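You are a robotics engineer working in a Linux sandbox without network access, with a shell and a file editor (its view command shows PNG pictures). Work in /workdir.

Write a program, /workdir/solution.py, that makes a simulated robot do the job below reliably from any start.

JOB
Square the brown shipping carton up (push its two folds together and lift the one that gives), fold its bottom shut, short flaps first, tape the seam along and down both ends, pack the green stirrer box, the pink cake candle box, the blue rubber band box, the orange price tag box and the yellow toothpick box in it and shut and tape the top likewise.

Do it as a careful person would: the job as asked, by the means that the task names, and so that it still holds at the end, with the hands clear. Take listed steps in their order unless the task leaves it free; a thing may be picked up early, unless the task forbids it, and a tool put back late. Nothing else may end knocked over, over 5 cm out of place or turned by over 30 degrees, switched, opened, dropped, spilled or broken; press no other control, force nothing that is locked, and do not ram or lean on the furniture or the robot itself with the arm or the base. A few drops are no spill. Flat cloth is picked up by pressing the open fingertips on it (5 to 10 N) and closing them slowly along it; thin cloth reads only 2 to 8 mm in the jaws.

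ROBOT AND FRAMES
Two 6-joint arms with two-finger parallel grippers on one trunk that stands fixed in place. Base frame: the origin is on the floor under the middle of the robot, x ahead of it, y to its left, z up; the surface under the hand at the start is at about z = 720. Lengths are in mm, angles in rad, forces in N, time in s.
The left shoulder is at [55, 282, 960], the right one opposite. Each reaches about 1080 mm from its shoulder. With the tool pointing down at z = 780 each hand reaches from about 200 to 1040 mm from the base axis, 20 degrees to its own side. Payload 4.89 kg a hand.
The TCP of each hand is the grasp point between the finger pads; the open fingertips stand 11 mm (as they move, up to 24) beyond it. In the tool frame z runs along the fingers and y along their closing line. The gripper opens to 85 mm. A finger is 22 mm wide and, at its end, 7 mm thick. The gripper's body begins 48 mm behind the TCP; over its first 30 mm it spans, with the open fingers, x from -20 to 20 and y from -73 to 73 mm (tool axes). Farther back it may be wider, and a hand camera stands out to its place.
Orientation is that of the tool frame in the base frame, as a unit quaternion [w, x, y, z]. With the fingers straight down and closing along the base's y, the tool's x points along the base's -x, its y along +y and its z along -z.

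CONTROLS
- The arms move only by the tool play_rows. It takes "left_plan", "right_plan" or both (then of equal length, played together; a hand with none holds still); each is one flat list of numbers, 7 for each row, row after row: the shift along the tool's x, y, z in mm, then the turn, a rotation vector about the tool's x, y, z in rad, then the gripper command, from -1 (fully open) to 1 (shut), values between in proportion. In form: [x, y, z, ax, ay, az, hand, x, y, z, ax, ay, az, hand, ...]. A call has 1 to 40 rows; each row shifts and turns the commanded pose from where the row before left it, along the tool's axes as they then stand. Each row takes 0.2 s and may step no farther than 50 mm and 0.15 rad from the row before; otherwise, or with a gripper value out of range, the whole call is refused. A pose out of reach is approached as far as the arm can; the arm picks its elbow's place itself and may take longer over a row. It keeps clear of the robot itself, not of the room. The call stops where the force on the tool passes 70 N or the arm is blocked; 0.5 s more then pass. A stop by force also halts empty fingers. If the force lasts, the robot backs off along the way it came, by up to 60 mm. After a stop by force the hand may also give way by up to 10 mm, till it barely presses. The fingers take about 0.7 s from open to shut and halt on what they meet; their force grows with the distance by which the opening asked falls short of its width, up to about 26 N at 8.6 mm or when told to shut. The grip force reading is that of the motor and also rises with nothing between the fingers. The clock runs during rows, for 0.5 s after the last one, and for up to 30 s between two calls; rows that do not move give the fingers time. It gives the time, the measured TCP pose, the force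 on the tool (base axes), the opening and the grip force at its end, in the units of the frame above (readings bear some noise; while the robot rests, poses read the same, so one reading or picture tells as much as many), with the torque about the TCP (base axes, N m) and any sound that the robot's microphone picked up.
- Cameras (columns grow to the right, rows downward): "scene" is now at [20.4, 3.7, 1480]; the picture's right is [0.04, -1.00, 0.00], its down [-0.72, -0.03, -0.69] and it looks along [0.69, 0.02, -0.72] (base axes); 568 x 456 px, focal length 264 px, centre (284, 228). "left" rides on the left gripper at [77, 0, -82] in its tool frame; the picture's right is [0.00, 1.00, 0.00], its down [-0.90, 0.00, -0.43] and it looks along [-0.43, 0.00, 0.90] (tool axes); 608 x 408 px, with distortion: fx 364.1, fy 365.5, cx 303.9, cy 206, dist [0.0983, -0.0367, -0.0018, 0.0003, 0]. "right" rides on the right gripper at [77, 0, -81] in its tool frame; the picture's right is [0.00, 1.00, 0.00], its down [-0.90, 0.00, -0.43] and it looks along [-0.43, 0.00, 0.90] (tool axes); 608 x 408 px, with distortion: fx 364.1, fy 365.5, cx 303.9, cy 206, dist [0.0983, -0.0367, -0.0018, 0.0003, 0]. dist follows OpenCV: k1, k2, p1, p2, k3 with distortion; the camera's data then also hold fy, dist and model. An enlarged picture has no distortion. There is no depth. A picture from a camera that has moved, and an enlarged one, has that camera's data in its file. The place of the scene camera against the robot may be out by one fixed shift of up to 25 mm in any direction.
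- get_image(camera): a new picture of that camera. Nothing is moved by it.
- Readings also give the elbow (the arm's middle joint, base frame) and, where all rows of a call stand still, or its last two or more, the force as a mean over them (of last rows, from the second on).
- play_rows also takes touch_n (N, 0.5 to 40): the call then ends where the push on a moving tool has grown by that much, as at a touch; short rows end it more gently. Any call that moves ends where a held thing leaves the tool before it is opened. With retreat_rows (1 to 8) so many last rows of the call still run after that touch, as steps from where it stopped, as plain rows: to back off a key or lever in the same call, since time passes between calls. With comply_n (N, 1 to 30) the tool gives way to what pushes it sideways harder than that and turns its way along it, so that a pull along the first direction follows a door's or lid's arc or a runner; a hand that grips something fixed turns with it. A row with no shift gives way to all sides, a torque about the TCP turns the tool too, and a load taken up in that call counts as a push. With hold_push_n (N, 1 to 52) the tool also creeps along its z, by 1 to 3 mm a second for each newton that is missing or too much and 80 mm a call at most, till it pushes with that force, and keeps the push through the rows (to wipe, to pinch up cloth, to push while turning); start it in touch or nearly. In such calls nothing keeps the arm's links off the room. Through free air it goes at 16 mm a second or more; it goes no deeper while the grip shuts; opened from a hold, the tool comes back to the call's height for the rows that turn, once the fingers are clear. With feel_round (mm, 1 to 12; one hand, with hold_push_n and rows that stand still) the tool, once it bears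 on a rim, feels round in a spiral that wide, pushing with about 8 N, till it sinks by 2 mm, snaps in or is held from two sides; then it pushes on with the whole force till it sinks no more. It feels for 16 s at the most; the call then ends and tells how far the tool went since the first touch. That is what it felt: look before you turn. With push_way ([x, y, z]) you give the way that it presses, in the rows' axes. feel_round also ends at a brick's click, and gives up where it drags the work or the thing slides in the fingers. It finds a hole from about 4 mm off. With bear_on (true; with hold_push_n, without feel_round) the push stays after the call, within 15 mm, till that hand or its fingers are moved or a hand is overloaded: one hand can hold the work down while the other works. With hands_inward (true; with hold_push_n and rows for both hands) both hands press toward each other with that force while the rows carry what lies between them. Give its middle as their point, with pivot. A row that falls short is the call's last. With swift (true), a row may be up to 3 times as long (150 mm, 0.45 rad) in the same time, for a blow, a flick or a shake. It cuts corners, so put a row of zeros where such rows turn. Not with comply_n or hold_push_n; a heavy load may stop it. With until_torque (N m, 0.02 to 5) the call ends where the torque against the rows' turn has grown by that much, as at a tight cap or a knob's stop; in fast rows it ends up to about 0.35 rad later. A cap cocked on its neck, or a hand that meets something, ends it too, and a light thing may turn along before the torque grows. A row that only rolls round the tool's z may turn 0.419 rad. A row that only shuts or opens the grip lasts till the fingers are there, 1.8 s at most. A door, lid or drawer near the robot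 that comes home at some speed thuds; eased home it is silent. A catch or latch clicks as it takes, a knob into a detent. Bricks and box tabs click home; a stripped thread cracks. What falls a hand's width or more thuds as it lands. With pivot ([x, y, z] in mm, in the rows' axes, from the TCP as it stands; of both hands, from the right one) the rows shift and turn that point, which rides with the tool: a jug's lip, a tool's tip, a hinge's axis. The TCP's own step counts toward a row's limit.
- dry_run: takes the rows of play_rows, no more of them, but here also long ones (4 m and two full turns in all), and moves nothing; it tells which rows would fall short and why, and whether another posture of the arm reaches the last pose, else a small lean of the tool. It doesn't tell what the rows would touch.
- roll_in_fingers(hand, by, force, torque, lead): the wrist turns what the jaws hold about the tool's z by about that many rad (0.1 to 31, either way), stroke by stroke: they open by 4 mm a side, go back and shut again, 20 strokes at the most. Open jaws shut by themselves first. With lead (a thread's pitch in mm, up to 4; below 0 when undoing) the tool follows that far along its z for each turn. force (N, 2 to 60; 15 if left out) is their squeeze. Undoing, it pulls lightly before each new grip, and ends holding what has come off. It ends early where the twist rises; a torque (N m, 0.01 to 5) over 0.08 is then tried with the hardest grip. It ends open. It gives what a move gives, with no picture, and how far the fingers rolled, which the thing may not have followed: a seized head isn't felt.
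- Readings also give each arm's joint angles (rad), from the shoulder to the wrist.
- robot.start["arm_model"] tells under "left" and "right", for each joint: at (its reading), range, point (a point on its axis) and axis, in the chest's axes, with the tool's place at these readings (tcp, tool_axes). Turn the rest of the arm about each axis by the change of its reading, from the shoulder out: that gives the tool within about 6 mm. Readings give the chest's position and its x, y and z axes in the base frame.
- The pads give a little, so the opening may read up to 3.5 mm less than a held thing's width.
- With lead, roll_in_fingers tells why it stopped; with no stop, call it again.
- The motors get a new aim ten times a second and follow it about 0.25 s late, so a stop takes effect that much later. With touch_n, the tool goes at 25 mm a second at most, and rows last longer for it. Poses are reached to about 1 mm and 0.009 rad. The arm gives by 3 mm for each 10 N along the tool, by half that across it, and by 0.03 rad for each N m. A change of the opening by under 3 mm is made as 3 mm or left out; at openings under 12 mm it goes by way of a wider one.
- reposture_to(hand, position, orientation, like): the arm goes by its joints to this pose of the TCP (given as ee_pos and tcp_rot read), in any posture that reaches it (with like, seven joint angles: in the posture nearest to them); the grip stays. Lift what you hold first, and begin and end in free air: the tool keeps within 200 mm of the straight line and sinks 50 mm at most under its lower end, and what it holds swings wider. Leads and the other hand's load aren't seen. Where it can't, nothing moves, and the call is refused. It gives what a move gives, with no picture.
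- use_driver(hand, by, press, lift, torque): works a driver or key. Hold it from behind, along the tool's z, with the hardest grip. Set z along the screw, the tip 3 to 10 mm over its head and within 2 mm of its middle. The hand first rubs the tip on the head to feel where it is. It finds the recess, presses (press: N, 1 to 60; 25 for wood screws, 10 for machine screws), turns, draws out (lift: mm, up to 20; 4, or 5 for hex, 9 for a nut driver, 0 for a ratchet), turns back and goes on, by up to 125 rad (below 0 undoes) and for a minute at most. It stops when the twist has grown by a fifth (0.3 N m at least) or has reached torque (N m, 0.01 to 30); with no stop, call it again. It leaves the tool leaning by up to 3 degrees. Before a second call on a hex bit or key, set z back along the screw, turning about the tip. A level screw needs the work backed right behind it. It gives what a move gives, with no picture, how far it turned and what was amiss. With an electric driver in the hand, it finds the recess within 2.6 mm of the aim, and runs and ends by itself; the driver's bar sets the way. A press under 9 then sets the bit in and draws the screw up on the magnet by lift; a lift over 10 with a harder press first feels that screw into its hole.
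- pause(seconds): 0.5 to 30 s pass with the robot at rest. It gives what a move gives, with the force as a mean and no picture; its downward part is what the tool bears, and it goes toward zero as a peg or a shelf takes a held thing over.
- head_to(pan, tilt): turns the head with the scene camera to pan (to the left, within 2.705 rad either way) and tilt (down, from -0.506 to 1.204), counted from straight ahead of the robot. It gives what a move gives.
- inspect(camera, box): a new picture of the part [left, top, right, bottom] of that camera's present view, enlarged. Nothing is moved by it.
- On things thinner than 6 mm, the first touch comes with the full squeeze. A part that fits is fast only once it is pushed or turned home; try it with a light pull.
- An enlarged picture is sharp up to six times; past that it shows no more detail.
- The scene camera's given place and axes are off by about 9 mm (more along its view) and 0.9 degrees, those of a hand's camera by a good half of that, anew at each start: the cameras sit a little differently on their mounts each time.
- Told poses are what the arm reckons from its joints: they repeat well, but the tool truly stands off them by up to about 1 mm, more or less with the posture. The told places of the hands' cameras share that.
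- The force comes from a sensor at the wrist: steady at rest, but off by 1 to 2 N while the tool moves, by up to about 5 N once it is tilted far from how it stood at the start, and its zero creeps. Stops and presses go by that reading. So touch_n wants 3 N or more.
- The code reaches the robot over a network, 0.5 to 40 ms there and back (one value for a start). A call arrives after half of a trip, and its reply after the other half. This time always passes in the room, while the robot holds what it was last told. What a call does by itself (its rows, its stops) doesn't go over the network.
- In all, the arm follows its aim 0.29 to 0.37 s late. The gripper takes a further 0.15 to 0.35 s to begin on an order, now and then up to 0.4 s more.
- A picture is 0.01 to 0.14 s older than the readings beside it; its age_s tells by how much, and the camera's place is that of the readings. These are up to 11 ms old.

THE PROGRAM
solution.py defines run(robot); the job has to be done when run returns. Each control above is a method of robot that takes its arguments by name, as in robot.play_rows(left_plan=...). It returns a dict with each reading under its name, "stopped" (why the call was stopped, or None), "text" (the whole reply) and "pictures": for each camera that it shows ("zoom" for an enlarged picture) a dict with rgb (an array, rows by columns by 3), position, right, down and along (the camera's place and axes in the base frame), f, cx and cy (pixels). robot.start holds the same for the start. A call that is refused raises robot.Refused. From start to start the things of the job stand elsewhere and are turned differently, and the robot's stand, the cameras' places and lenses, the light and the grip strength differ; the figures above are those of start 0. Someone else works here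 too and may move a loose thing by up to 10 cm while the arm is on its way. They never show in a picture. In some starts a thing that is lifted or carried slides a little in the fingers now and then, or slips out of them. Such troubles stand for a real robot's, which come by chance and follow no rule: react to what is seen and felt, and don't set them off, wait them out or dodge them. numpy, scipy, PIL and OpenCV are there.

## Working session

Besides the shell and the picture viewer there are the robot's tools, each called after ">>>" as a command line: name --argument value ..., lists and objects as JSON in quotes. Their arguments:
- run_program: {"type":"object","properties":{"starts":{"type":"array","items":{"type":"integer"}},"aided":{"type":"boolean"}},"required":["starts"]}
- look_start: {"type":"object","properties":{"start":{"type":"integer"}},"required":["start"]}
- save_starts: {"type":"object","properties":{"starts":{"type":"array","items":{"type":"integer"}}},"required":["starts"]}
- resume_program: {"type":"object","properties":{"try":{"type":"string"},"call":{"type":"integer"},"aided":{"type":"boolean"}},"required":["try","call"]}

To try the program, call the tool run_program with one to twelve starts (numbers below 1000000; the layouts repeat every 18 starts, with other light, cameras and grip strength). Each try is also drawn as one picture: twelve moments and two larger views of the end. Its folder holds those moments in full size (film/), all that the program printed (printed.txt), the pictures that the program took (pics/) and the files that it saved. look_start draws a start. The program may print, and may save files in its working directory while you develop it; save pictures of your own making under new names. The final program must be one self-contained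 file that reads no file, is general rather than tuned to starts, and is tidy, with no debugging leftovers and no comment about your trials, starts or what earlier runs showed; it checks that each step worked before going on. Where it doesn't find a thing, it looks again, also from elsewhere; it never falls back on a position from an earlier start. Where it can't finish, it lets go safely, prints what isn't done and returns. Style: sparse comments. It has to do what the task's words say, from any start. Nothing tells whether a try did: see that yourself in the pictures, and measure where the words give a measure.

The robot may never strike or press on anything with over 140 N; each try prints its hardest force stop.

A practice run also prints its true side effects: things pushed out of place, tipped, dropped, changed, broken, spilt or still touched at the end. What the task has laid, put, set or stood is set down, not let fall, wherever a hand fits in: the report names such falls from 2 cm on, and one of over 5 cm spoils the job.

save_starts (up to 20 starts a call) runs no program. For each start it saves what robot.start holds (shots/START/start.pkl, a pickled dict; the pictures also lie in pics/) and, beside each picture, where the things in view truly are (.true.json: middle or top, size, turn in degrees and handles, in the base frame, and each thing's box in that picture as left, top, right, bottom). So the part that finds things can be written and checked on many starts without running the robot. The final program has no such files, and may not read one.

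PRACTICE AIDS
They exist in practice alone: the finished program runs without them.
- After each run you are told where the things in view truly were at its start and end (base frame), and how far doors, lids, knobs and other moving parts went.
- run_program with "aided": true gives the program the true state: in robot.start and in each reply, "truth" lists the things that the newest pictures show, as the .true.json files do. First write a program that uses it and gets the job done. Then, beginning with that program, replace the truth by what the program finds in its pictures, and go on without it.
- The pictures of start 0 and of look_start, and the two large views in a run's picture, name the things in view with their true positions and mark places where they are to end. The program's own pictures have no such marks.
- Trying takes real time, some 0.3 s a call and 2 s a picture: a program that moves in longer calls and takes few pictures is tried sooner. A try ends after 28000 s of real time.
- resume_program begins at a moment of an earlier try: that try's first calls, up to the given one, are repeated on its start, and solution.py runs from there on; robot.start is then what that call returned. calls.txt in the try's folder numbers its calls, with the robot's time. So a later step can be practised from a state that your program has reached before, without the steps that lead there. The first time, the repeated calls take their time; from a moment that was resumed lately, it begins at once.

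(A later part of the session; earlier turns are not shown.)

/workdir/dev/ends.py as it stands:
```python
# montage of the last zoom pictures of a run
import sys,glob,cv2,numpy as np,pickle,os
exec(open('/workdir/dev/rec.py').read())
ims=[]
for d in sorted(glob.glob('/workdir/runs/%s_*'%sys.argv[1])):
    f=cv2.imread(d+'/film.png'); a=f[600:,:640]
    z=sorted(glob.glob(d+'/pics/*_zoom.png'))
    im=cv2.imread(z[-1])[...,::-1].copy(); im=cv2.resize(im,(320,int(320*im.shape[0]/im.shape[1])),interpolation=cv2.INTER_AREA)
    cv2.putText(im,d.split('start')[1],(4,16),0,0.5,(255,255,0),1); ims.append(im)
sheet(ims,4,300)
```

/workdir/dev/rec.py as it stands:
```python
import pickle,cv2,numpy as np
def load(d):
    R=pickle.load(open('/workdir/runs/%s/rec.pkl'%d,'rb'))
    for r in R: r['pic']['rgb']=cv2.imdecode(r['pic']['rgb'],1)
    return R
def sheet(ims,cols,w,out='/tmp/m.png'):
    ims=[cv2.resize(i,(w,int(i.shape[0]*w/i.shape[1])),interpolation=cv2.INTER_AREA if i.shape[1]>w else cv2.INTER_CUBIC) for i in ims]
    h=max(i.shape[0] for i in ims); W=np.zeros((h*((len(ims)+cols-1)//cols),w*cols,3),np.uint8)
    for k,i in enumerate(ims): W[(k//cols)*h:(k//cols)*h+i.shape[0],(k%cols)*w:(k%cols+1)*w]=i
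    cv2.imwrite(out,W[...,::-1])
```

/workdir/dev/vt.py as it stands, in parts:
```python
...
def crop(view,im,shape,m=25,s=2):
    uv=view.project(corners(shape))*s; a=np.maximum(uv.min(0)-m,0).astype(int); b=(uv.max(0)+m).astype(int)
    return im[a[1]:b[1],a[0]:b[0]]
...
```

```bash
cd /workdir; sed -n 305,520p dev/job.py
```

```text
        self.rest_beside()

    def gather(self):
        """Brings the spread long flaps upright again."""
        a, box = self.arms, self.box

        def outside(angle, clear=0.):
            inward, up = on_flap(angle, 58) - V(clear, 0)
            return [tip_at(box(0, SIDE[h] * (HALF_Y - inward), LONG_HINGE + up), box.R @ flat_side(h, 3), SHUT, -11)
                    for h in HANDS]

        self.both([shifted(p, 90 * UP) for p in outside(-65, 12)], outside(-65, 12))
        self.both(*map(outside, arc(-65, 6)), step=12)
        log('gather', a.force('left'), a.force('right'), note(self))
        a.rest(4)
        self.both(*map(outside, arc(6, -45, 10)), [shifted(p, 80 * UP) for p in outside(-45, 12)])

    def set_flaps(self, bend, angle):
        """Bends the long flaps till they are seen to rest near this angle."""
        for _ in range(3):
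            bend()
            self.box = self.see_standing(self.box, angle, angle)
            if np.all(abs(self.box.flaps - angle) < 20):
                return
        raise Trouble('the long flaps do not stay as they were bent')

    def shut(self):
        """Folds the short flaps, then the long ones; ends with the left hand holding both long flaps down."""
        a, box = self.arms, self.box

        def near(angle, radius=62., clear=0.):
            inward, up = on_flap(angle, radius) - V(clear, 0)
            return tip_at(box(inward - HALF_X, 34, SHORT_HINGE + up), box.R @ flat_side('left', 12), OPEN, 11, -OPEN / 2)

        def far(angle, radius=44., clear=0.):
            inward, up = on_flap(angle, radius) - V(clear, 0)
            return tip_at(box(HALF_X - inward, -40, SHORT_HINGE + up), box.R @ flat_side('right', 12), SHUT, 11, 6.5)

        def backing(angle, radius=48., clear=0.):
            inward, up = on_flap(angle, radius) - V(clear, 0)
            aside = np.interp(angle, [8, 48], [11, 0])  # keeps this wrist off the other arm's elbow
            R = box.R @ Ry(angle) @ Rx(-aside) @ Ry(-42 - angle) @ DOWN
            return tip_at(box(inward - HALF_X, -5, SHORT_HINGE + up), R, 54., -11)

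        a.move(left=[shifted(backing(0, 90, 50), V(0, 120, 0)), backing(0, 60, 40), backing(0, 48, 16)],
               right=[shifted(far(0, 100), V(-40, -160, 0)), shifted(far(0, 50, 20), V(0, -100, 0)), far(0, 44, 20)])
        log('ready', note(self))
        a.move(left=[backing(t) for t in np.r_[0, arc(0, 48)]], right=[far(t) for t in np.r_[0, arc(0, 48)]], step=10)
        log('half', a.force('left'), a.force('right'), note(self))
        a.move(right=[far(t) for t in arc(48, 94)], step=15)
        log('far', a.force('left'), a.force('right'), note(self))
        a.move(left=[backing(t) for t in arc(48, 8, 10)] + [backing(0, 110, 20), near(0, 125, 10), near(0, 52, 10)])
        log('again', a.force('left'), a.force('right'), note(self))
        a.move(left=[near(t, np.interp(t, [0, 48], [52, 62])) for t in arc(0, 90, 7)], step=15)
        log('near', a.force('left'), a.force('right'), note(self))
        a.move(right=[far(94, 44), shifted(far(90), V(0, -5, 95))], left=shifted(near(90), -3.5 * UP))
        log('short', a.force('left'), a.lag('left'), note(self))

        def right_flap(angle, press):
            """The fingers' end bears on the flap's top edge, which keeps the carton from sliding away."""
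            lean = np.clip(33 - angle, 22, 55)
            radius = np.interp(angle, [50, 90], [FLAP, 50])
            touch = min(11, (FLAP - radius) / sin(angle + lean)) if angle + lean < 90 else -11
            off = SKIN + touch * cos(angle + lean)
            inward, up = radius * sin(angle) - off * cos(angle), radius * cos(angle) + off * sin(angle)
            R = box.R @ flat_side('right', lean)
            return tip_at(box(30, inward - HALF_Y, LONG_HINGE + up) + press * R[:, 2], R, SHUT)

        left_start, right_start = box.flaps
        start = right_flap(right_start, -30)
        a.move(right=[(V(*start[0][:2], box.o[2] + OPEN_END + 70), start[1]), start, right_flap(right_start, -8)])
        a.move(right=right_flap(right_start, 3.5), step=3)
        log('edge', a.force('left'), a.force('right'), note(self))
        for angles in (arc(right_start, 20, 5), arc(20, 50, 6), arc(50, 90, 6)):
            a.move(right=[right_flap(t, 3.5) for t in angles], step=15)
            log('right flap', a.force('left'), a.force('right'), note(self))
        a.move(right=a.by('right', -3.5 * UP), step=3)
        log('right flap', a.force('left'), a.force('right'), note(self))

        def left_flap(angle, clear=0.):
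            inward, up = on_flap(angle, np.interp(angle, [20, 80], [58, 45])) - V(clear, 0)
            return tip_at(box(-80, HALF_Y - inward, LONG_HINGE + up), box.R @ Ry(-30) @ DOWN, 54., 11, 27)

        start = left_flap(left_start, 14)
        a.move(left=[a.by('left', V(0, 8, 100)), (V(*start[0][:2], box.o[2] + OPEN_END + 45), *start[1:]), start])
        free = a.force('left')
        a.move(left=[left_flap(t) for t in arc(left_start, 40)], step=15)
        log('left half', a.force('left'), a.force('right'), note(self))
        a.move(left=[left_flap(t) for t in arc(40, 90)] + [shifted(left_flap(90), -6 * UP)], step=15)
        a.move(right=a.by('right', V(0, -50, 70)))
        self.bear(free, 17)
        log('left flap', a.force('left'), a.lag('left'), note(self))
        a.move(right=looking_at(box(30, 0, SHUT_END), flat_side('right', 15), 330) + (OPEN,))
        if abs(a.pose('left')[0][2] - left_flap(90)[0][2]) > 9:
            raise Trouble('the flaps do not lie flat')
        self.box = self.see_standing(box, hands=HANDS)

    # ---- taping

    def see_gun(self):
        a, e = self.arms, self.eyes
        for _ in range(4):
            guess = self.gun.o if self.gun else self.boards['right'](50, -170)
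            a.move(right=looking_at(guess, Rz(-20) @ DOWN, 330 if self.gun else 450) + (OPEN,))
            self.gun = e.gun(*e.hands('right'))
            if self.gun:
                log('gun at', self.gun.o, self.gun.yaw)
                return self.gun
            a.move(right=(V(660, -260, TABLE + 450), DOWN))
            self.gun = e.gun(e.table()) or e.gun(*e.hands('right'))
        raise Trouble('the tape gun was not found')

    def take_gun(self):
        a, e = self.arms, self.eyes
        for _ in range(5):
            gun = self.see_gun()
            # Turned to the right as far as it may be, so that the wrist keeps off the wall.
            p, R = gun(*GUN_GRIP), Rz(np.clip(-7, gun.yaw - 15, gun.yaw)) @ GUN_AXES
            above, close = (p + V(20, 50, 105), R, 60.), (p + V(-10, 0, 50), R, 60.)
            a.move(right=above)
            view, = e.hands('right')
            if view.share(view.mask('red'), gun(*HUB) + grid([-20, 0, 20], [-20, 0, 20], [0])) < 0.6:
                continue
            a.move(right=close)
            if not a.move(right=(p,), step=20, touch=8):
                a.grip('right', SHUT)
            log('gun', a.gap('right'), a.force('right'))
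            if abs(a.gap('right') - HANDLE_GAP) > 3:
                a.grip('right', 60.)
                a.move(right=[close, above])
                continue
            upright = V(self.edge + 170, self.lane - 185, TABLE + 420), Ry(85) @ Rx(90) @ GUN_AXES
            way = [(p, R), (p + V(0, 0, 50), R), (p + V(20, 60, 95), R), upright]
            self.gun_place, self.gun_way, self.put_back = self.gun_place or gun, self.gun_way or way, self.put_gun
            for pose in way[1:]:
                if self.has_gun():
                    a.move(right=pose)
            if self.has_gun():
                return
        raise Trouble('the tape gun could not be taken')

    def has_gun(self):
        if self.arms.gap('right') < HANDLE_GAP - 7:
            self.put_back = None
        return self.put_back is not None

    def put_gun(self):
        a, self.put_back = self.arms, None
        p = self.gun_way[0][0]
        a.move(right=self.gun_way[:0:-1] + [(p + 24 * UP,)])
        for _ in range(3):  # a gun that hangs nose down touches early and swings level
            a.move(right=(p - 10 * UP,), step=3, touch=4)
            log('gun down', a.aim['right'][0] - p, a.force('right'))
            if a.aim['right'][0][2] < p[2] + 5:
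                break
        a.grip('right', 60.)
        a.move(right=[(p + V(-10, 0, 50),), (p + V(20, 50, 105),), (p + V(20, 150, 200), DOWN)])

    def settle_gun(self):
        """Lays the gun down anew if it has come to lie off its place."""
        for tries in range(3):
            if self.see_gun().near(self.gun_place, 36, 25):
                return
            if tries < 2:
                self.take_gun()
                self.put_gun()
        raise Trouble('the tape gun lies off its place')

    def bear(self, free, force):
        """The left hand presses down with this force."""
        a = self.arms
        for _ in range(6):
            missing = force - (a.force('left') - free)[2]
            if abs(missing) < 2:
                break
            a.move(left=a.by('left', -np.clip(missing / 2.4, -4, 4) * UP), step=4)
        self.holding = a.aim['left']

    def hold(self, pose, force):
        """The left hand comes down on the shut flaps."""
        a = self.arms
        a.move(left=[shifted(pose, 50 * UP), shifted(pose, 12 * UP)])
        free = a.force('left')
        a.move(left=shifted(pose, -3 * UP), step=4)
        self.bear(free, force)

    def hold_seam(self):
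        self.hold(tip_at(self.box(-80, 0, SHUT_END), self.box.R @ Ry(-30) @ DOWN, 54., 11), 17)

    def gun_in_hand(self):
        """How far the gun has turned between the fingers, and the way from its roller to the grip."""
        a = self.arms
        for shift in (V(0, 0, 0), V(-40, -40, -20), V(20, -50, 30)):
            a.move(right=shifted(self.gun_way[-1], shift))
            a.rest()
            p, R = a.pose('right')
            axes, lever = R @ GUN_AXES.T, ROLLER - GUN_GRIP
            off = self.eyes.roller(p + axes @ lever, axes)
            if off is not None:
                lever += V(off[0], 0, off[1])
                sag = np.degrees(np.arctan2(-lever[2], lever[0]))
                return sag, -Ry(-sag) @ lever

    def ready_gun(self):
        """Has the gun in hand; takes it anew where it sits badly."""
        for tries in range(3):
            if not self.has_gun():
                self.take_gun()
            seat = self.gun_in_hand()
            log('sag', seat)
            if seat and (abs(seat[0]) < 6.5 or tries == 2):
                return seat
            if self.has_gun():
                self.put_gun()
        raise Trouble('the roller of the tape gun is not to be seen')
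```

```bash
cd /workdir; tail -60 runs/067_start7242/calls.txt | cut -c1-260; ls runs/067_start7242/film
```

```text
287 443.0 s inspect
288 445.3 s play_rows
289 447.9 s play_rows
290 452.4 s pause
291 454.7 s play_rows
292 454.7 s inspect
293 459.8 s play_rows
294 462.2 s play_rows
295 464.1 s play_rows
296 468.9 s play_rows
297 472.3 s play_rows
298 473.8 s play_rows
299 475.6 s play_rows
300 477.0 s play_rows
301 479.1 s play_rows
302 480.7 s play_rows
303 482.7 s play_rows
304 483.8 s play_rows
305 487.6 s play_rows
306 489.8 s play_rows
307 492.1 s play_rows
308 493.1 s play_rows
309 493.9 s play_rows
310 494.8 s play_rows
311 496.1 s play_rows
312 497.2 s pause
313 497.2 s get_image
314 497.2 s get_image
315 501.5 s play_rows
316 502.5 s pause
317 502.6 s get_image
318 504.6 s play_rows
319 504.6 s inspect
320 505.7 s pause
321 505.7 s get_image
322 507.4 s play_rows
323 508.4 s pause
324 508.4 s get_image
325 510.0 s play_rows
326 510.0 s inspect
327 511.1 s pause
328 511.1 s get_image
329 512.8 s play_rows
330 513.8 s pause
331 513.8 s get_image
332 516.3 s play_rows
333 516.3 s inspect
334 517.4 s pause
335 517.4 s get_image
336 519.9 s play_rows
337 520.9 s pause
338 520.9 s get_image
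339 523.5 s play_rows
340 523.5 s inspect
341 524.5 s pause
342 524.5 s get_image
343 526.5 s play_rows
344 527.8 s play_rows
345 528.6 s play_rows
346 530.2 s play_rows
00_0s.png
01_21s.png
02_48s.png
03_86s.png
04_112s.png
05_139s.png
06_174s.png
07_218s.png
08_277s.png
09_362s.png
10_452s.png
11_530s.png
```

```bash
cd /workdir; ls runs/067_start7242/pics/*.png | tail -22; python3 - <<'E'
from PIL import Image
import glob
fs=sorted(glob.glob('runs/067_start7242/pics/*.png'))[-18:-8]
W,H=456,306
m=Image.new('RGB',(W*3,H*4))
from PIL import ImageDraw
for i,f in enumerate(fs):
    im=Image.open(f).convert('RGB'); im.thumbnail((W,H)); d=ImageDraw.Draw(im); d.text((3,3),f.split('/')[-1],fill=(255,255,0))
    m.paste(im,((i%3)*W,(i//3)*H))
m.save('/tmp/m.png')
E
```

```text
runs/067_start7242/pics/302_left.png
runs/067_start7242/pics/304_zoom.png
runs/067_start7242/pics/308_right.png
runs/067_start7242/pics/314_zoom.png
runs/067_start7242/pics/318_right.png
runs/067_start7242/pics/325_right.png
runs/067_start7242/pics/327_zoom.png
runs/067_start7242/pics/333_zoom.png
runs/067_start7242/pics/355_left.png
runs/067_start7242/pics/356_right.png
runs/067_start7242/pics/360_right.png
runs/067_start7242/pics/362_zoom.png
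runs/067_start7242/pics/364_right.png
runs/067_start7242/pics/367_right.png
runs/067_start7242/pics/369_zoom.png
runs/067_start7242/pics/371_right.png
runs/067_start7242/pics/374_right.png
runs/067_start7242/pics/376_zoom.png
runs/067_start7242/pics/378_right.png
runs/067_start7242/pics/381_right.png
runs/067_start7242/pics/383_zoom.png
runs/067_start7242/pics/385_right.png
```

View /tmp/m.png

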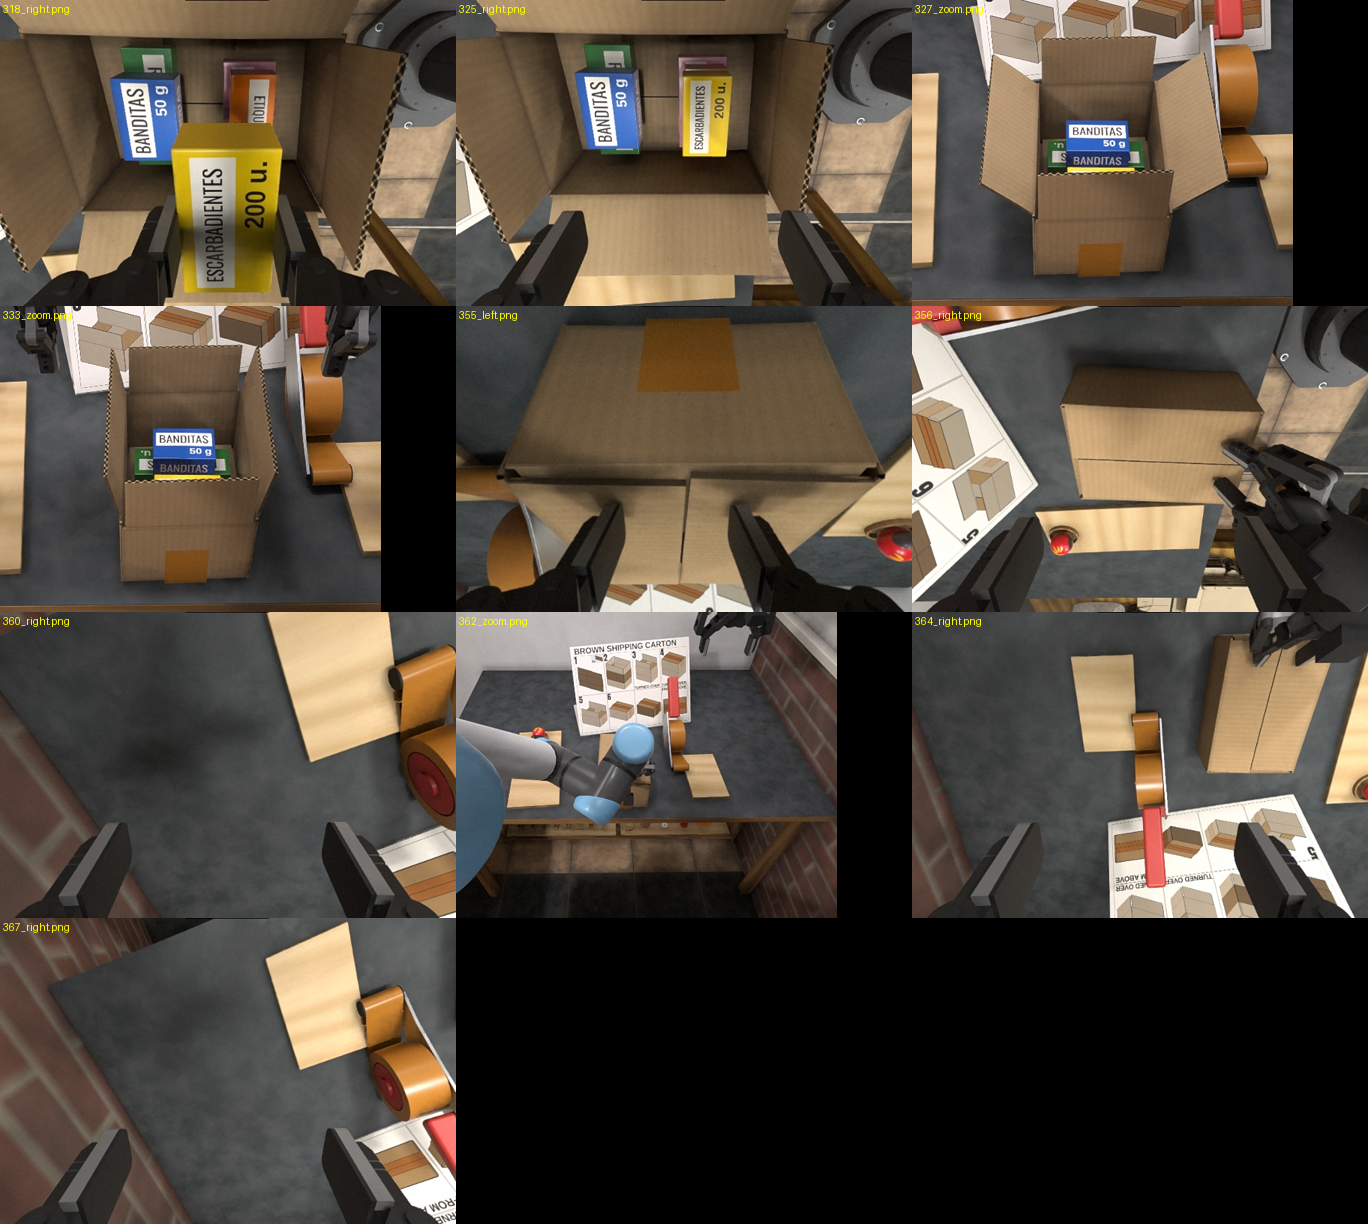

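View /workdir/runs/067_start7242/film.png

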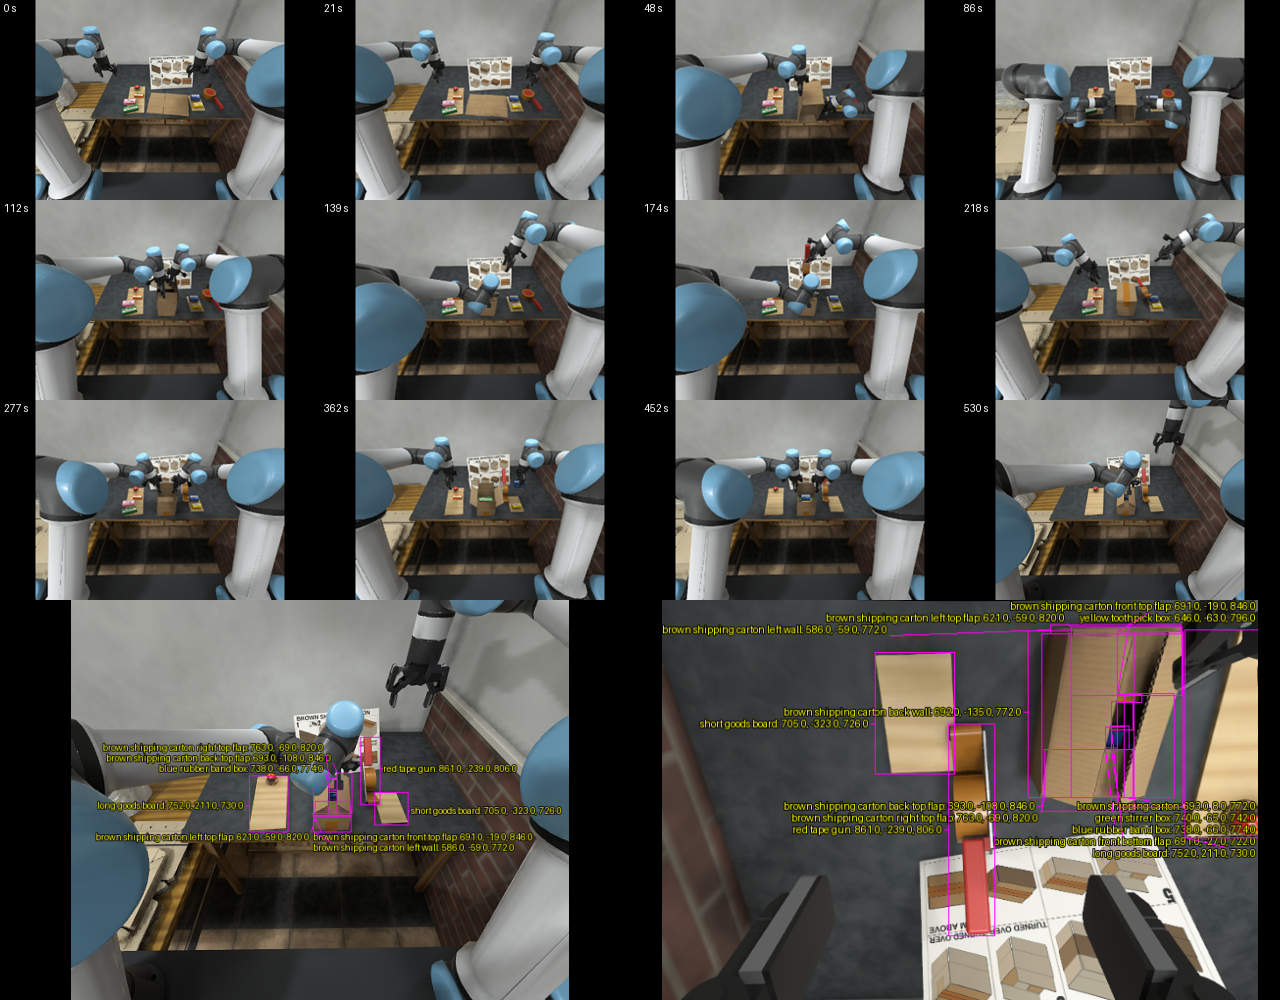

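```bash
cd /workdir; awk '$2>170 && $2<245' runs/067_start7242/calls.txt; ls runs/067_start7242/pics/*.png | sed -n 28,50p; python3 - <<'E'
from PIL import Image
for n in ('06_174s','07_218s'):
    im=Image.open(f'runs/067_start7242/film/{n}.png'); print(im.size)
E
```

```text
111 170.1 s play_rows
112 172.9 s play_rows
113 173.9 s play_rows
114 174.8 s play_rows
115 176.6 s play_rows
116 178.2 s play_rows
117 179.8 s play_rows
118 181.5 s play_rows
119 185.3 s play_rows
120 186.3 s pause
121 186.3 s get_image
122 187.8 s play_rows
123 190.2 s play_rows
124 192.7 s play_rows
125 195.1 s play_rows
126 197.4 s play_rows
127 198.8 s play_rows
128 199.7 s play_rows
129 200.5 s play_rows
130 201.3 s play_rows
131 204.2 s play_rows
132 205.2 s play_rows
133 206.0 s play_rows
134 207.2 s play_rows
135 208.5 s play_rows
136 209.7 s play_rows
137 212.3 s play_rows
138 213.6 s play_rows
139 214.4 s play_rows
140 216.5 s play_rows
141 218.3 s play_rows
142 219.2 s play_rows
143 220.0 s play_rows
144 220.0 s inspect
145 220.6 s inspect
146 224.7 s play_rows
147 225.7 s pause
148 225.7 s get_image
149 229.0 s play_rows
150 233.4 s play_rows
151 236.5 s play_rows
152 238.0 s play_rows
153 240.8 s play_rows
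154 243.8 s play_rows
155 243.8 s inspect
runs/067_start7242/pics/126_zoom.png
runs/067_start7242/pics/146_left.png
runs/067_start7242/pics/172_zoom.png
runs/067_start7242/pics/173_zoom.png
runs/067_start7242/pics/176_left.png
runs/067_start7242/pics/184_zoom.png
runs/067_start7242/pics/193_zoom.png
runs/067_start7242/pics/202_zoom.png
runs/067_start7242/pics/208_zoom.png
runs/067_start7242/pics/209_zoom.png
runs/067_start7242/pics/213_left.png
runs/067_start7242/pics/220_zoom.png
runs/067_start7242/pics/223_left.png
runs/067_start7242/pics/231_left.png
runs/067_start7242/pics/233_zoom.png
runs/067_start7242/pics/237_left.png
runs/067_start7242/pics/244_zoom.png
runs/067_start7242/pics/247_left.png
runs/067_start7242/pics/255_left.png
runs/067_start7242/pics/257_zoom.png
runs/067_start7242/pics/261_right.png
runs/067_start7242/pics/268_zoom.png
runs/067_start7242/pics/271_right.png
(640, 400)
(640, 400)
```

```bash
cd /workdir; python3 - <<'E'
from PIL import Image, ImageDraw
d='runs/067_start7242/'
fs=['pics/126_zoom.png','pics/146_left.png','film/07_218s.png','pics/172_zoom.png','pics/173_zoom.png','pics/184_zoom.png']
W,H=500,380
m=Image.new('RGB',(W*3,H*2))
for i,f in enumerate(fs):
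    im=Image.open(d+f).convert('RGB')
    if 'film' in f: im=im.crop((200,40,520,300)).resize((468,380))
    im.thumbnail((W,H)); ImageDraw.Draw(im).text((3,3),f,fill=(255,255,0))
    m.paste(im,((i%3)*W,(i//3)*H))
m.save('/tmp/m.png')
E
sed -n 1,400p dev/core.py
```

```text
"""Squares up a shipping carton, tapes its bottom, packs five boxes in it, and shuts and tapes its top.

Lengths are in mm and angles in degrees. Things are found by fitting their known shapes to the edges in the pictures.
"""
import re
from contextlib import suppress
from itertools import product

import cv2
import numpy as np
from scipy.optimize import least_squares
from scipy.spatial import ConvexHull
from scipy.spatial.transform import Rotation

HANDS = ('left', 'right')
SIDE = {'left': 1, 'right': -1}
DOWN = np.diag([-1., 1., -1.])
OPEN, SHUT = 85., 0.


class Trouble(Exception):
    pass


def V(*a):
    return np.array(a, float)


def Rx(deg):
    return Rotation.from_euler('x', deg, degrees=True).as_matrix()


def Ry(deg):
    return Rotation.from_euler('y', deg, degrees=True).as_matrix()


def Rz(deg):
    return Rotation.from_euler('z', deg, degrees=True).as_matrix()


def sin(deg):
    return np.sin(np.radians(deg))


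def cos(deg):
    return np.cos(np.radians(deg))


def wrap(deg, period=180):
    return (deg + period / 2) % period - period / 2


UP, CAMERA = V(0, 0, 1), V(77, 0, -82)


def reach(gap):
    """How far the fingertips stand beyond the TCP at this opening."""
    return 23.7 - 57.15 * (0.9936 - np.sqrt(1 - (gap / 114.3 - 0.113) ** 2))


def tip_at(point, R, gap, x=0., y=0.):
    """The pose that puts the point (x, y) of the fingertips' plane on the given point."""
    return point - R @ V(x, y, reach(gap)), R, gap


def flat_side(hand, lean=0.):
    """Fingers down, closing along x, camera outward, leaning outward."""
    return Rx(-SIDE[hand] * lean) @ Rz(-90 * SIDE[hand]) @ DOWN


def looking_at(point, R, distance):
    """The pose with these axes whose camera looks at the point."""
    return point - R @ (CAMERA + distance * V(-0.43, 0, 0.9)), R


def shifted(pose, by):
    return (pose[0] + by,) + tuple(pose[1:])


class Arms:
    """Straight-line moves of both hands. A pose is (position, axes, opening)."""

    def __init__(self, robot):
        self.robot, self.now, self.row = robot, robot.start, 0
        self.aim = {h: self.pose(h) + (min(self.gap(h), OPEN),) for h in HANDS}

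    def pose(self, hand):
        w, x, y, z = self.now[hand + '_tcp_rot']
        return V(*self.now[hand + '_ee_pos']), Rotation.from_quat([x, y, z, w]).as_matrix()

    def force(self, hand):
        return V(*self.now[hand + '_contact_force'])

    def moment(self, hand):
        return V(*self.now[hand + '_moment'])

    def gap(self, hand):
        return self.now[hand + '_finger_gap']

    def holds(self, hand):
        return self.aim[hand][2] == SHUT and self.gap(hand) > 10

    def lag(self, hand):
        return self.pose(hand)[0] - self.aim[hand][0]

    def rest(self, seconds=0.5):
        self.now = self.robot.pause(seconds=seconds)

    def play(self, paths, **options):
        """Plays one pose a row; returns why it stopped, or None."""
        count, first = len(next(iter(paths.values()))), 0
        while first < count:
            plans, last = {}, min(count, first + 40)
            for hand, path in paths.items():
                (p, R, _), rows = self.aim[hand], []
                for p1, R1, gap in path[first:last]:
                    rows += [*R.T @ (p1 - p), *Rotation.from_matrix(R.T @ R1).as_rotvec(), 1 - 2 * gap / OPEN]
                    p, R = p1, R1
                plans[hand + '_plan'] = [round(float(v), 5) for v in rows]
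                self.aim[hand] = path[last - 1]
            self.now = self.robot.play_rows(**plans, **options)
            why = self.now['stopped']
            if why:
                log('STOP', why[:70], list(paths), self.force('left'), self.force('right'))
                row = re.search(r'row (\d+)', why)
                self.row = first + (int(row.group(1)) if row else 1) - 1
                for hand in HANDS:
                    gap = paths[hand][min(self.row, count - 1)][2] if hand in paths else self.aim[hand][2]
                    self.aim[hand] = self.pose(hand) + (gap,)
                return why
            first = last

    def rows(self, ways, step, turn):
        at = {h: self.aim[h] for h in ways}
        paths = {h: [] for h in ways}
        for i in range(max(map(len, ways.values()))):
            goal = {h: (tuple(w[min(i, len(w) - 1)]) + at[h][len(w[min(i, len(w) - 1)]):]) for h, w in ways.items()}
            spin = {h: Rotation.from_matrix(at[h][1].T @ goal[h][1]).as_rotvec() for h in ways}
            n = max(max(np.linalg.norm(goal[h][0] - at[h][0]) / step, np.linalg.norm(spin[h]) / turn) for h in ways)
            n = max(1, int(np.ceil(n)))
            for h in ways:
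                paths[h] += [(at[h][0] + (goal[h][0] - at[h][0]) * k / n,
                              at[h][1] @ Rotation.from_rotvec(spin[h] * k / n).as_matrix(), goal[h][2])
                             for k in range(1, n + 1)]
            at = goal
        return paths

    def move(self, left=None, right=None, step=45., turn=0.14, touch=None):
        """Goes through the poses (a short tuple keeps the rest). With touch, returns whether it touched."""
        ways = {h: w if isinstance(w, list) else [w] for h, w in zip(HANDS, (left, right)) if w is not None}
        paths, still = self.rows(ways, step, turn), {h: [self.aim[h]] for h in HANDS if h not in ways}
        for tries in range(6):
            why = self.play(paths, **({'touch_n': touch} if touch else {}))
            if not why:
                break
            if 'left the tool' in why or 'blocked' in why and not tries:
                to_go = {h: path[self.row:] or path[-1:] for h, path in paths.items()}
                for _ in range(3):  # a stop also eases the other hand, which may be holding something down
                    if not still or not self.play(self.rows(still, 4, turn)):
                        break
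                paths = self.rows(to_go, *((20, 0.07) if 'blocked' in why else (48, 0.145)))
            elif touch and 'as much as was asked' in why:
                return True
            else:
                raise Trouble(why)
        for hand in ways:
            if np.linalg.norm(self.lag(hand)) > 25:
                self.rest(1.5)
            if np.linalg.norm(self.lag(hand)) > 25:
                self.aim[hand] = self.pose(hand) + self.aim[hand][2:]
                raise Trouble('the %s hand fell short of its aim' % hand)
        return False

    def go(self, hand, way, **options):
        return self.move(**{hand: way}, **options)

    def by(self, hand, shift):
        return (self.aim[hand][0] + shift,)

    def grip(self, hand, gap):
        self.play({hand: [self.aim[hand][:2] + (gap,)]})
```

View /tmp/m.png

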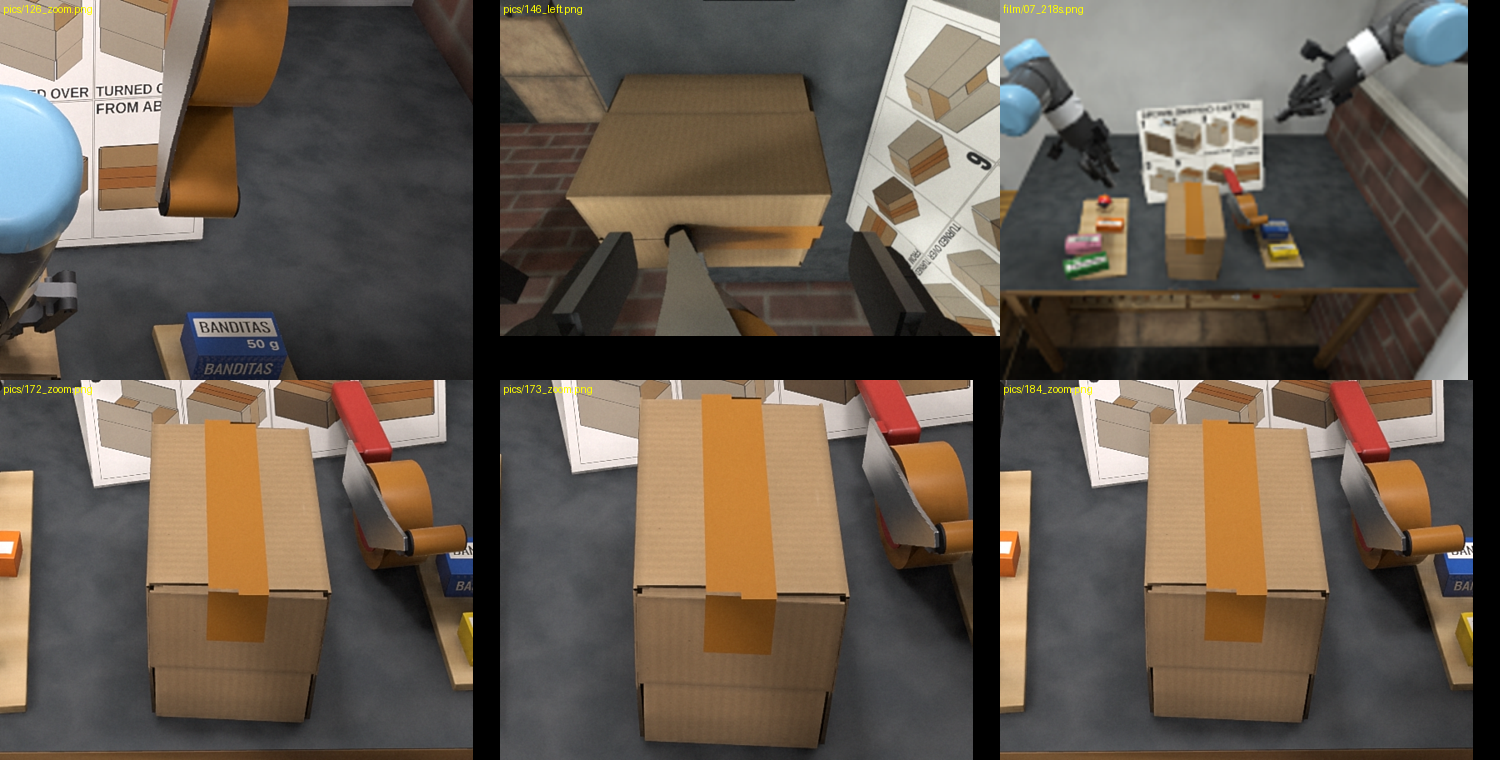

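```bash
cd /workdir; ls runs/*/log.txt | wc -l; grep -H "STOP.*left the tool\|STOP.*has left\|STOP.*left" runs/*/log.txt | grep -i "left the" | cut -c1-200 | head -40; echo; for d in runs/04[6-8]_* runs/067_*; do python3 - "$d" <<'E'
import sys
d=sys.argv[1]
L=open(d+'/calls.txt').read().split('\n')
print(d, L[-2], open(d+'/printed.txt').read().strip()[-70:])
E
done
```

```text
140
runs/056_start3006/log.txt:26 STOP stopped in row 1 (right hand): the held thing left the tool; the comma ['right'] [-0.2  0.1  0.4] [ 0.3  0.  -0.7]
runs/056_start3006/log.txt:97 STOP stopped in row 3 (left hand): the held thing left the tool; the comman ['left', 'right'] [-4.5  4.5  1.6] [ 1.5 -1.4  1. ]
runs/056_start3006/log.txt:305 STOP stopped in row 3 (left hand): the held thing left the tool; the comman ['left'] [-2.3  1.   1. ] [ 0.7 -0.6 -3.3]
runs/056_start3006/log.txt:681 STOP stopped in row 3 (left hand): the held thing left the tool; the comman ['left'] [-2.6  1.2  0.6] [ 1.  -0.1 -3.7]
runs/056_start3025/log.txt:254 STOP stopped in row 1 (left hand): the held thing left the tool; the comman ['left'] [-0.1 -0.8  0.1] [-1.3 -0.4 -5.6]
runs/056_start3044/log.txt:29 STOP stopped in row 2 (right hand): the held thing left the tool; the comma ['right'] [-0.8 -0.6  0.3] [-0.2 -0.4 -0.6]
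runs/056_start3044/log.txt:262 STOP stopped in row 4 (left hand): the held thing left the tool; the comman ['left'] [1.5 0.1 1.2] [ 0.7  1.  -4.3]
runs/056_start3064/log.txt:29 STOP stopped in row 1 (right hand): the held thing left the tool; the comma ['right'] [0.4 0.1 0. ] [ 0.   0.  -0.6]
runs/056_start3064/log.txt:158 STOP stopped in row 1 (right hand): the held thing left the tool; the comma ['right'] [-0.5  1.2  7.2] [1.9 0.4 2.1]
runs/056_start3064/log.txt:237 STOP stopped in row 3 (left hand): the held thing left the tool; the comman ['left'] [-0.2  0.1 -0.2] [ 0.9  0.  -2.7]
runs/056_start3064/log.txt:590 STOP stopped in row 1 (left hand): the held thing left the tool; the comman ['left', 'right'] [-0.3 -0.9  1.5] [ 0.6  0.5 -1. ]
runs/056_start3064/log.txt:618 STOP stopped in row 1 (left hand): the held thing left the tool; the comman ['left', 'right'] [-0.5 -0.3  1.5] [ 2.3  0.6 -1.8]
runs/056_start3064/log.txt:632 STOP stopped in row 3 (left hand): the held thing left the tool; the comman ['left'] [-0.5 -0.7  0. ] [ 1.1  0.2 -2.8]
runs/056_start3087/log.txt:166 STOP stopped in row 1 (right hand): the held thing left the tool; the comma ['right'] [-1.5  3.6  6.4] [ 0.2 -0.6 -0.9]
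runs/056_start3087/log.txt:192 STOP stopped in row 1 (left hand): the held thing left the tool; the comman ['left', 'right'] [-1.2  3.8  6.1] [ 0.4 -0.4 -5.4]
runs/056_start3087/log.txt:267 STOP stopped in row 4 (left hand): the held thing left the tool; the comman ['left'] [-0.1  2.5 -1.2] [ 0.   0.3 -4.9]
runs/056_start3111/log.txt:28 STOP stopped in row 1 (right hand): the held thing left the tool; the comma ['right'] [-0.3 -0.4 -0.1] [ 0.   0.3 -0.5]
runs/056_start3111/log.txt:238 STOP stopped in row 3 (left hand): the held thing left the tool; the comman ['left'] [0.  0.2 0.3] [-1.3  1.4 -2.6]
runs/056_start3111/log.txt:277 STOP stopped in row 3 (left hand): the held thing left the tool; the comman ['left', 'right'] [ 1.1  1.6 -2.8] [-1.9  3.4  2.4]
runs/056_start3111/log.txt:626 STOP stopped in row 1 (left hand): the held thing left the tool; the comman ['left', 'right'] [-1.7 -2.2  3.7] [-0.9  1.9 -0.1]
runs/056_start3111/log.txt:663 STOP stopped in row 3 (left hand): the held thing left the tool; the comman ['left'] [ 0.4  0.6 -0.4] [-1.6  2.5 -1.9]
runs/058_start3025/log.txt:30 STOP stopped in row 2 (right hand): the held thing left the tool; the comma ['right'] [-0.1  0.  -0.3] [-0.3  0.2 -0.3]
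runs/058_start3025/log.txt:201 STOP stopped in row 1 (left hand): the held thing left the tool; the comman ['left', 'right'] [-0.5 -1.7  1.4] [-1.5 -0.3 -4. ]
runs/058_start3025/log.txt:309 STOP stopped in row 3 (left hand): the held thing left the tool; the comman ['left'] [ 0.8 -0.1  0.2] [-1.2 -0.4 -5.2]
runs/058_start3025/log.txt:349 STOP stopped in row 3 (left hand): the held thing left the tool; the comman ['left', 'right'] [2.2 2.7 1.5] [-0.5 -1.9 -1.9]
runs/058_start3025/log.txt:658 STOP stopped in row 1 (left hand): the held thing left the tool; the comman ['left', 'right'] [-1.  -2.   1.8] [-1.6 -0.2 -3.1]
runs/058_start3025/log.txt:707 STOP stopped in row 3 (left hand): the held thing left the tool; the comman ['left'] [-0.4  0.1  0.1] [-2.   0.1 -5.9]
runs/058_start3044/log.txt:30 STOP stopped in row 2 (right hand): the held thing left the tool; the comma ['right'] [ 0.8 -0.8  0.2] [-0.2 -0.2 -0.8]
runs/058_start3044/log.txt:213 STOP stopped in row 1 (left hand): the held thing left the tool; the comman ['left', 'right'] [ 1.9 -0.3  3.3] [ 0.2  1.1 -2.2]
runs/058_start3044/log.txt:320 STOP stopped in row 3 (left hand): the held thing left the tool; the comman ['left'] [-0.1 -0.1 -0.1] [ 0.3  1.2 -3.9]
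runs/058_start3044/log.txt:708 STOP stopped in row 3 (left hand): the held thing left the tool; the comman ['left'] [-0.7  0.5 -0.2] [ 0.5  1.3 -4.3]
runs/058_start3087/log.txt:211 STOP stopped in row 1 (left hand): the held thing left the tool; the comman ['left'] [0.2 2.1 1.8] [ 0.6  0.1 -2.3]
runs/058_start3087/log.txt:276 STOP stopped in row 1 (left hand): the held thing left the tool; the comman ['left'] [-0.1  3.6  3.2] [ 0.9  0.1 -2.2]
runs/058_start3087/log.txt:334 STOP stopped in row 3 (left hand): the held thing left the tool; the comman ['left'] [ 1.7 -0.7 -1.3] [-0.2  1.  -4.6]
runs/058_start3087/log.txt:700 STOP stopped in row 1 (left hand): the held thing left the tool; the comman ['left', 'right'] [ 0.6 -0.6  0.2] [-1.6 -0.6 -6. ]
runs/058_start3087/log.txt:708 STOP stopped in row 3 (left hand): the held thing left the tool; the comman ['left'] [ 1.4 -1.5 -1.3] [ 0.2  0.9 -5.1]
runs/058_start4008/log.txt:195 STOP stopped in row 1 (left hand): the held thing left the tool; the comman ['left', 'right'] [-0.6  0.8  1.3] [ 0.1 -3.9 -1.7]
runs/058_start4008/log.txt:201 STOP stopped in row 1 (left hand): the held thing left the tool; the comman ['left'] [-0.4  1.2  0.1] [-0.2 -3.7 -0.7]
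runs/058_start4008/log.txt:310 STOP stopped in row 2 (left hand): the held thing left the tool; the comman ['left'] [-1.2 -1.3  0. ] [ 0.1 -3.1 -1.9]
runs/058_start4008/log.txt:360 STOP stopped in row 3 (right hand): the held thing left the tool; the comma ['left', 'right'] [-3.  -2.6  1.6] [-0.1 -4.1  2.5]

runs/046_start1864 391 632.4 s get_image The carton is packed, shut and taped.
runs/046_start1884 390 603.7 s get_image The carton is packed, shut and taped.
runs/046_start1903 384 602.8 s get_image The carton is packed, shut and taped.
runs/046_start1922 382 615.5 s get_image The carton is packed, shut and taped.
runs/046_start1942 385 635.6 s get_image The carton is packed, shut and taped.
runs/046_start1961 366 597.3 s get_image The carton is packed, shut and taped.
runs/046_start1977 380 609.0 s get_image The carton is packed, shut and taped.
runs/046_start1990 398 615.4 s get_image The carton is packed, shut and taped.
runs/046_start2010 387 595.6 s get_image The carton is packed, shut and taped.
runs/046_start2029 391 617.5 s get_image The carton is packed, shut and taped.
runs/046_start2048 408 656.5 s get_image The carton is packed, shut and taped.
runs/046_start2068 385 606.8 s get_image The carton is packed, shut and taped.
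runs/047_start2106 401 640.7 s get_image The carton is packed, shut and taped.
runs/047_start2125 393 625.9 s get_image The carton is packed, shut and taped.
runs/047_start2144 385 620.5 s get_image The carton is packed, shut and taped.
runs/047_start2163 370 592.7 s get_image The carton is packed, shut and taped.
runs/047_start2182 382 597.5 s get_image The carton is packed, shut and taped.
runs/047_start2201 403 646.7 s get_image The carton is packed, shut and taped.
runs/047_start2220 381 586.0 s get_image The carton is packed, shut and taped.
runs/047_start2239 388 594.4 s get_image The carton is packed, shut and taped.
runs/047_start2258 384 631.1 s get_image The carton is packed, shut and taped.
runs/047_start2277 377 595.3 s get_image The carton is packed, shut and taped.
runs/047_start2296 389 604.0 s get_image The carton is packed, shut and taped.
runs/047_start2315 375 594.5 s get_image The carton is packed, shut and taped.
runs/048_start123457 379 602.7 s get_image The carton is packed, shut and taped.
runs/048_start2334 389 627.0 s get_image The carton is packed, shut and taped.
runs/048_start2353 436 686.4 s get_image The carton is packed, shut and taped.
runs/048_start2372 374 617.4 s get_image The carton is packed, shut and taped.
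runs/048_start2391 371 594.0 s get_image The carton is packed, shut and taped.
runs/048_start2410 396 630.7 s get_image The carton is packed, shut and taped.
runs/048_start2429 407 656.1 s get_image The carton is packed, shut and taped.
runs/048_start312345 394 623.1 s get_image The carton is packed, shut and taped.
runs/048_start500011 385 643.2 s get_image The carton is packed, shut and taped.
runs/048_start734562 383 613.0 s get_image The carton is packed, shut and taped.
runs/048_start845678 153 234.9 s play_rows er, pack the goods, shut the top, tape the top, put the tape gun back.
runs/048_start91237 384 614.5 s get_image The carton is packed, shut and taped.
runs/067_start7021 368 598.7 s get_image The carton is packed, shut and taped.
runs/067_start7042 383 611.6 s get_image The carton is packed, shut and taped.
runs/067_start7065 397 623.8 s get_image The carton is packed, shut and taped.
runs/067_start7086 382 628.3 s get_image The carton is packed, shut and taped.
runs/067_start7105 383 599.1 s get_image The carton is packed, shut and taped.
runs/067_start7127 374 592.3 s get_image The carton is packed, shut and taped.
runs/067_start7161 397 614.2 s get_image The carton is packed, shut and taped.
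runs/067_start7182 375 597.2 s get_image The carton is packed, shut and taped.
runs/067_start7203 395 631.0 s get_image The carton is packed, shut and taped.
runs/067_start7229 399 657.5 s get_image The carton is packed, shut and taped.
runs/067_start7242 346 530.2 s play_rows tape gun was not found. Not done: tape the top, put the tape gun back.
runs/067_start7280 412 644.7 s get_image The carton is packed, shut and taped.
```

```bash
cd /workdir; python3 dev/ends.py 067; python3 dev/ends2.py 067; python3 -c "
from PIL import Image
for n in ('m','far','end','inside'): print(n, Image.open('/tmp/%s.png'%n).size)"
```

```text
m (1200, 720)
far (1120, 561)
end (1360, 636)
inside (1280, 642)
```

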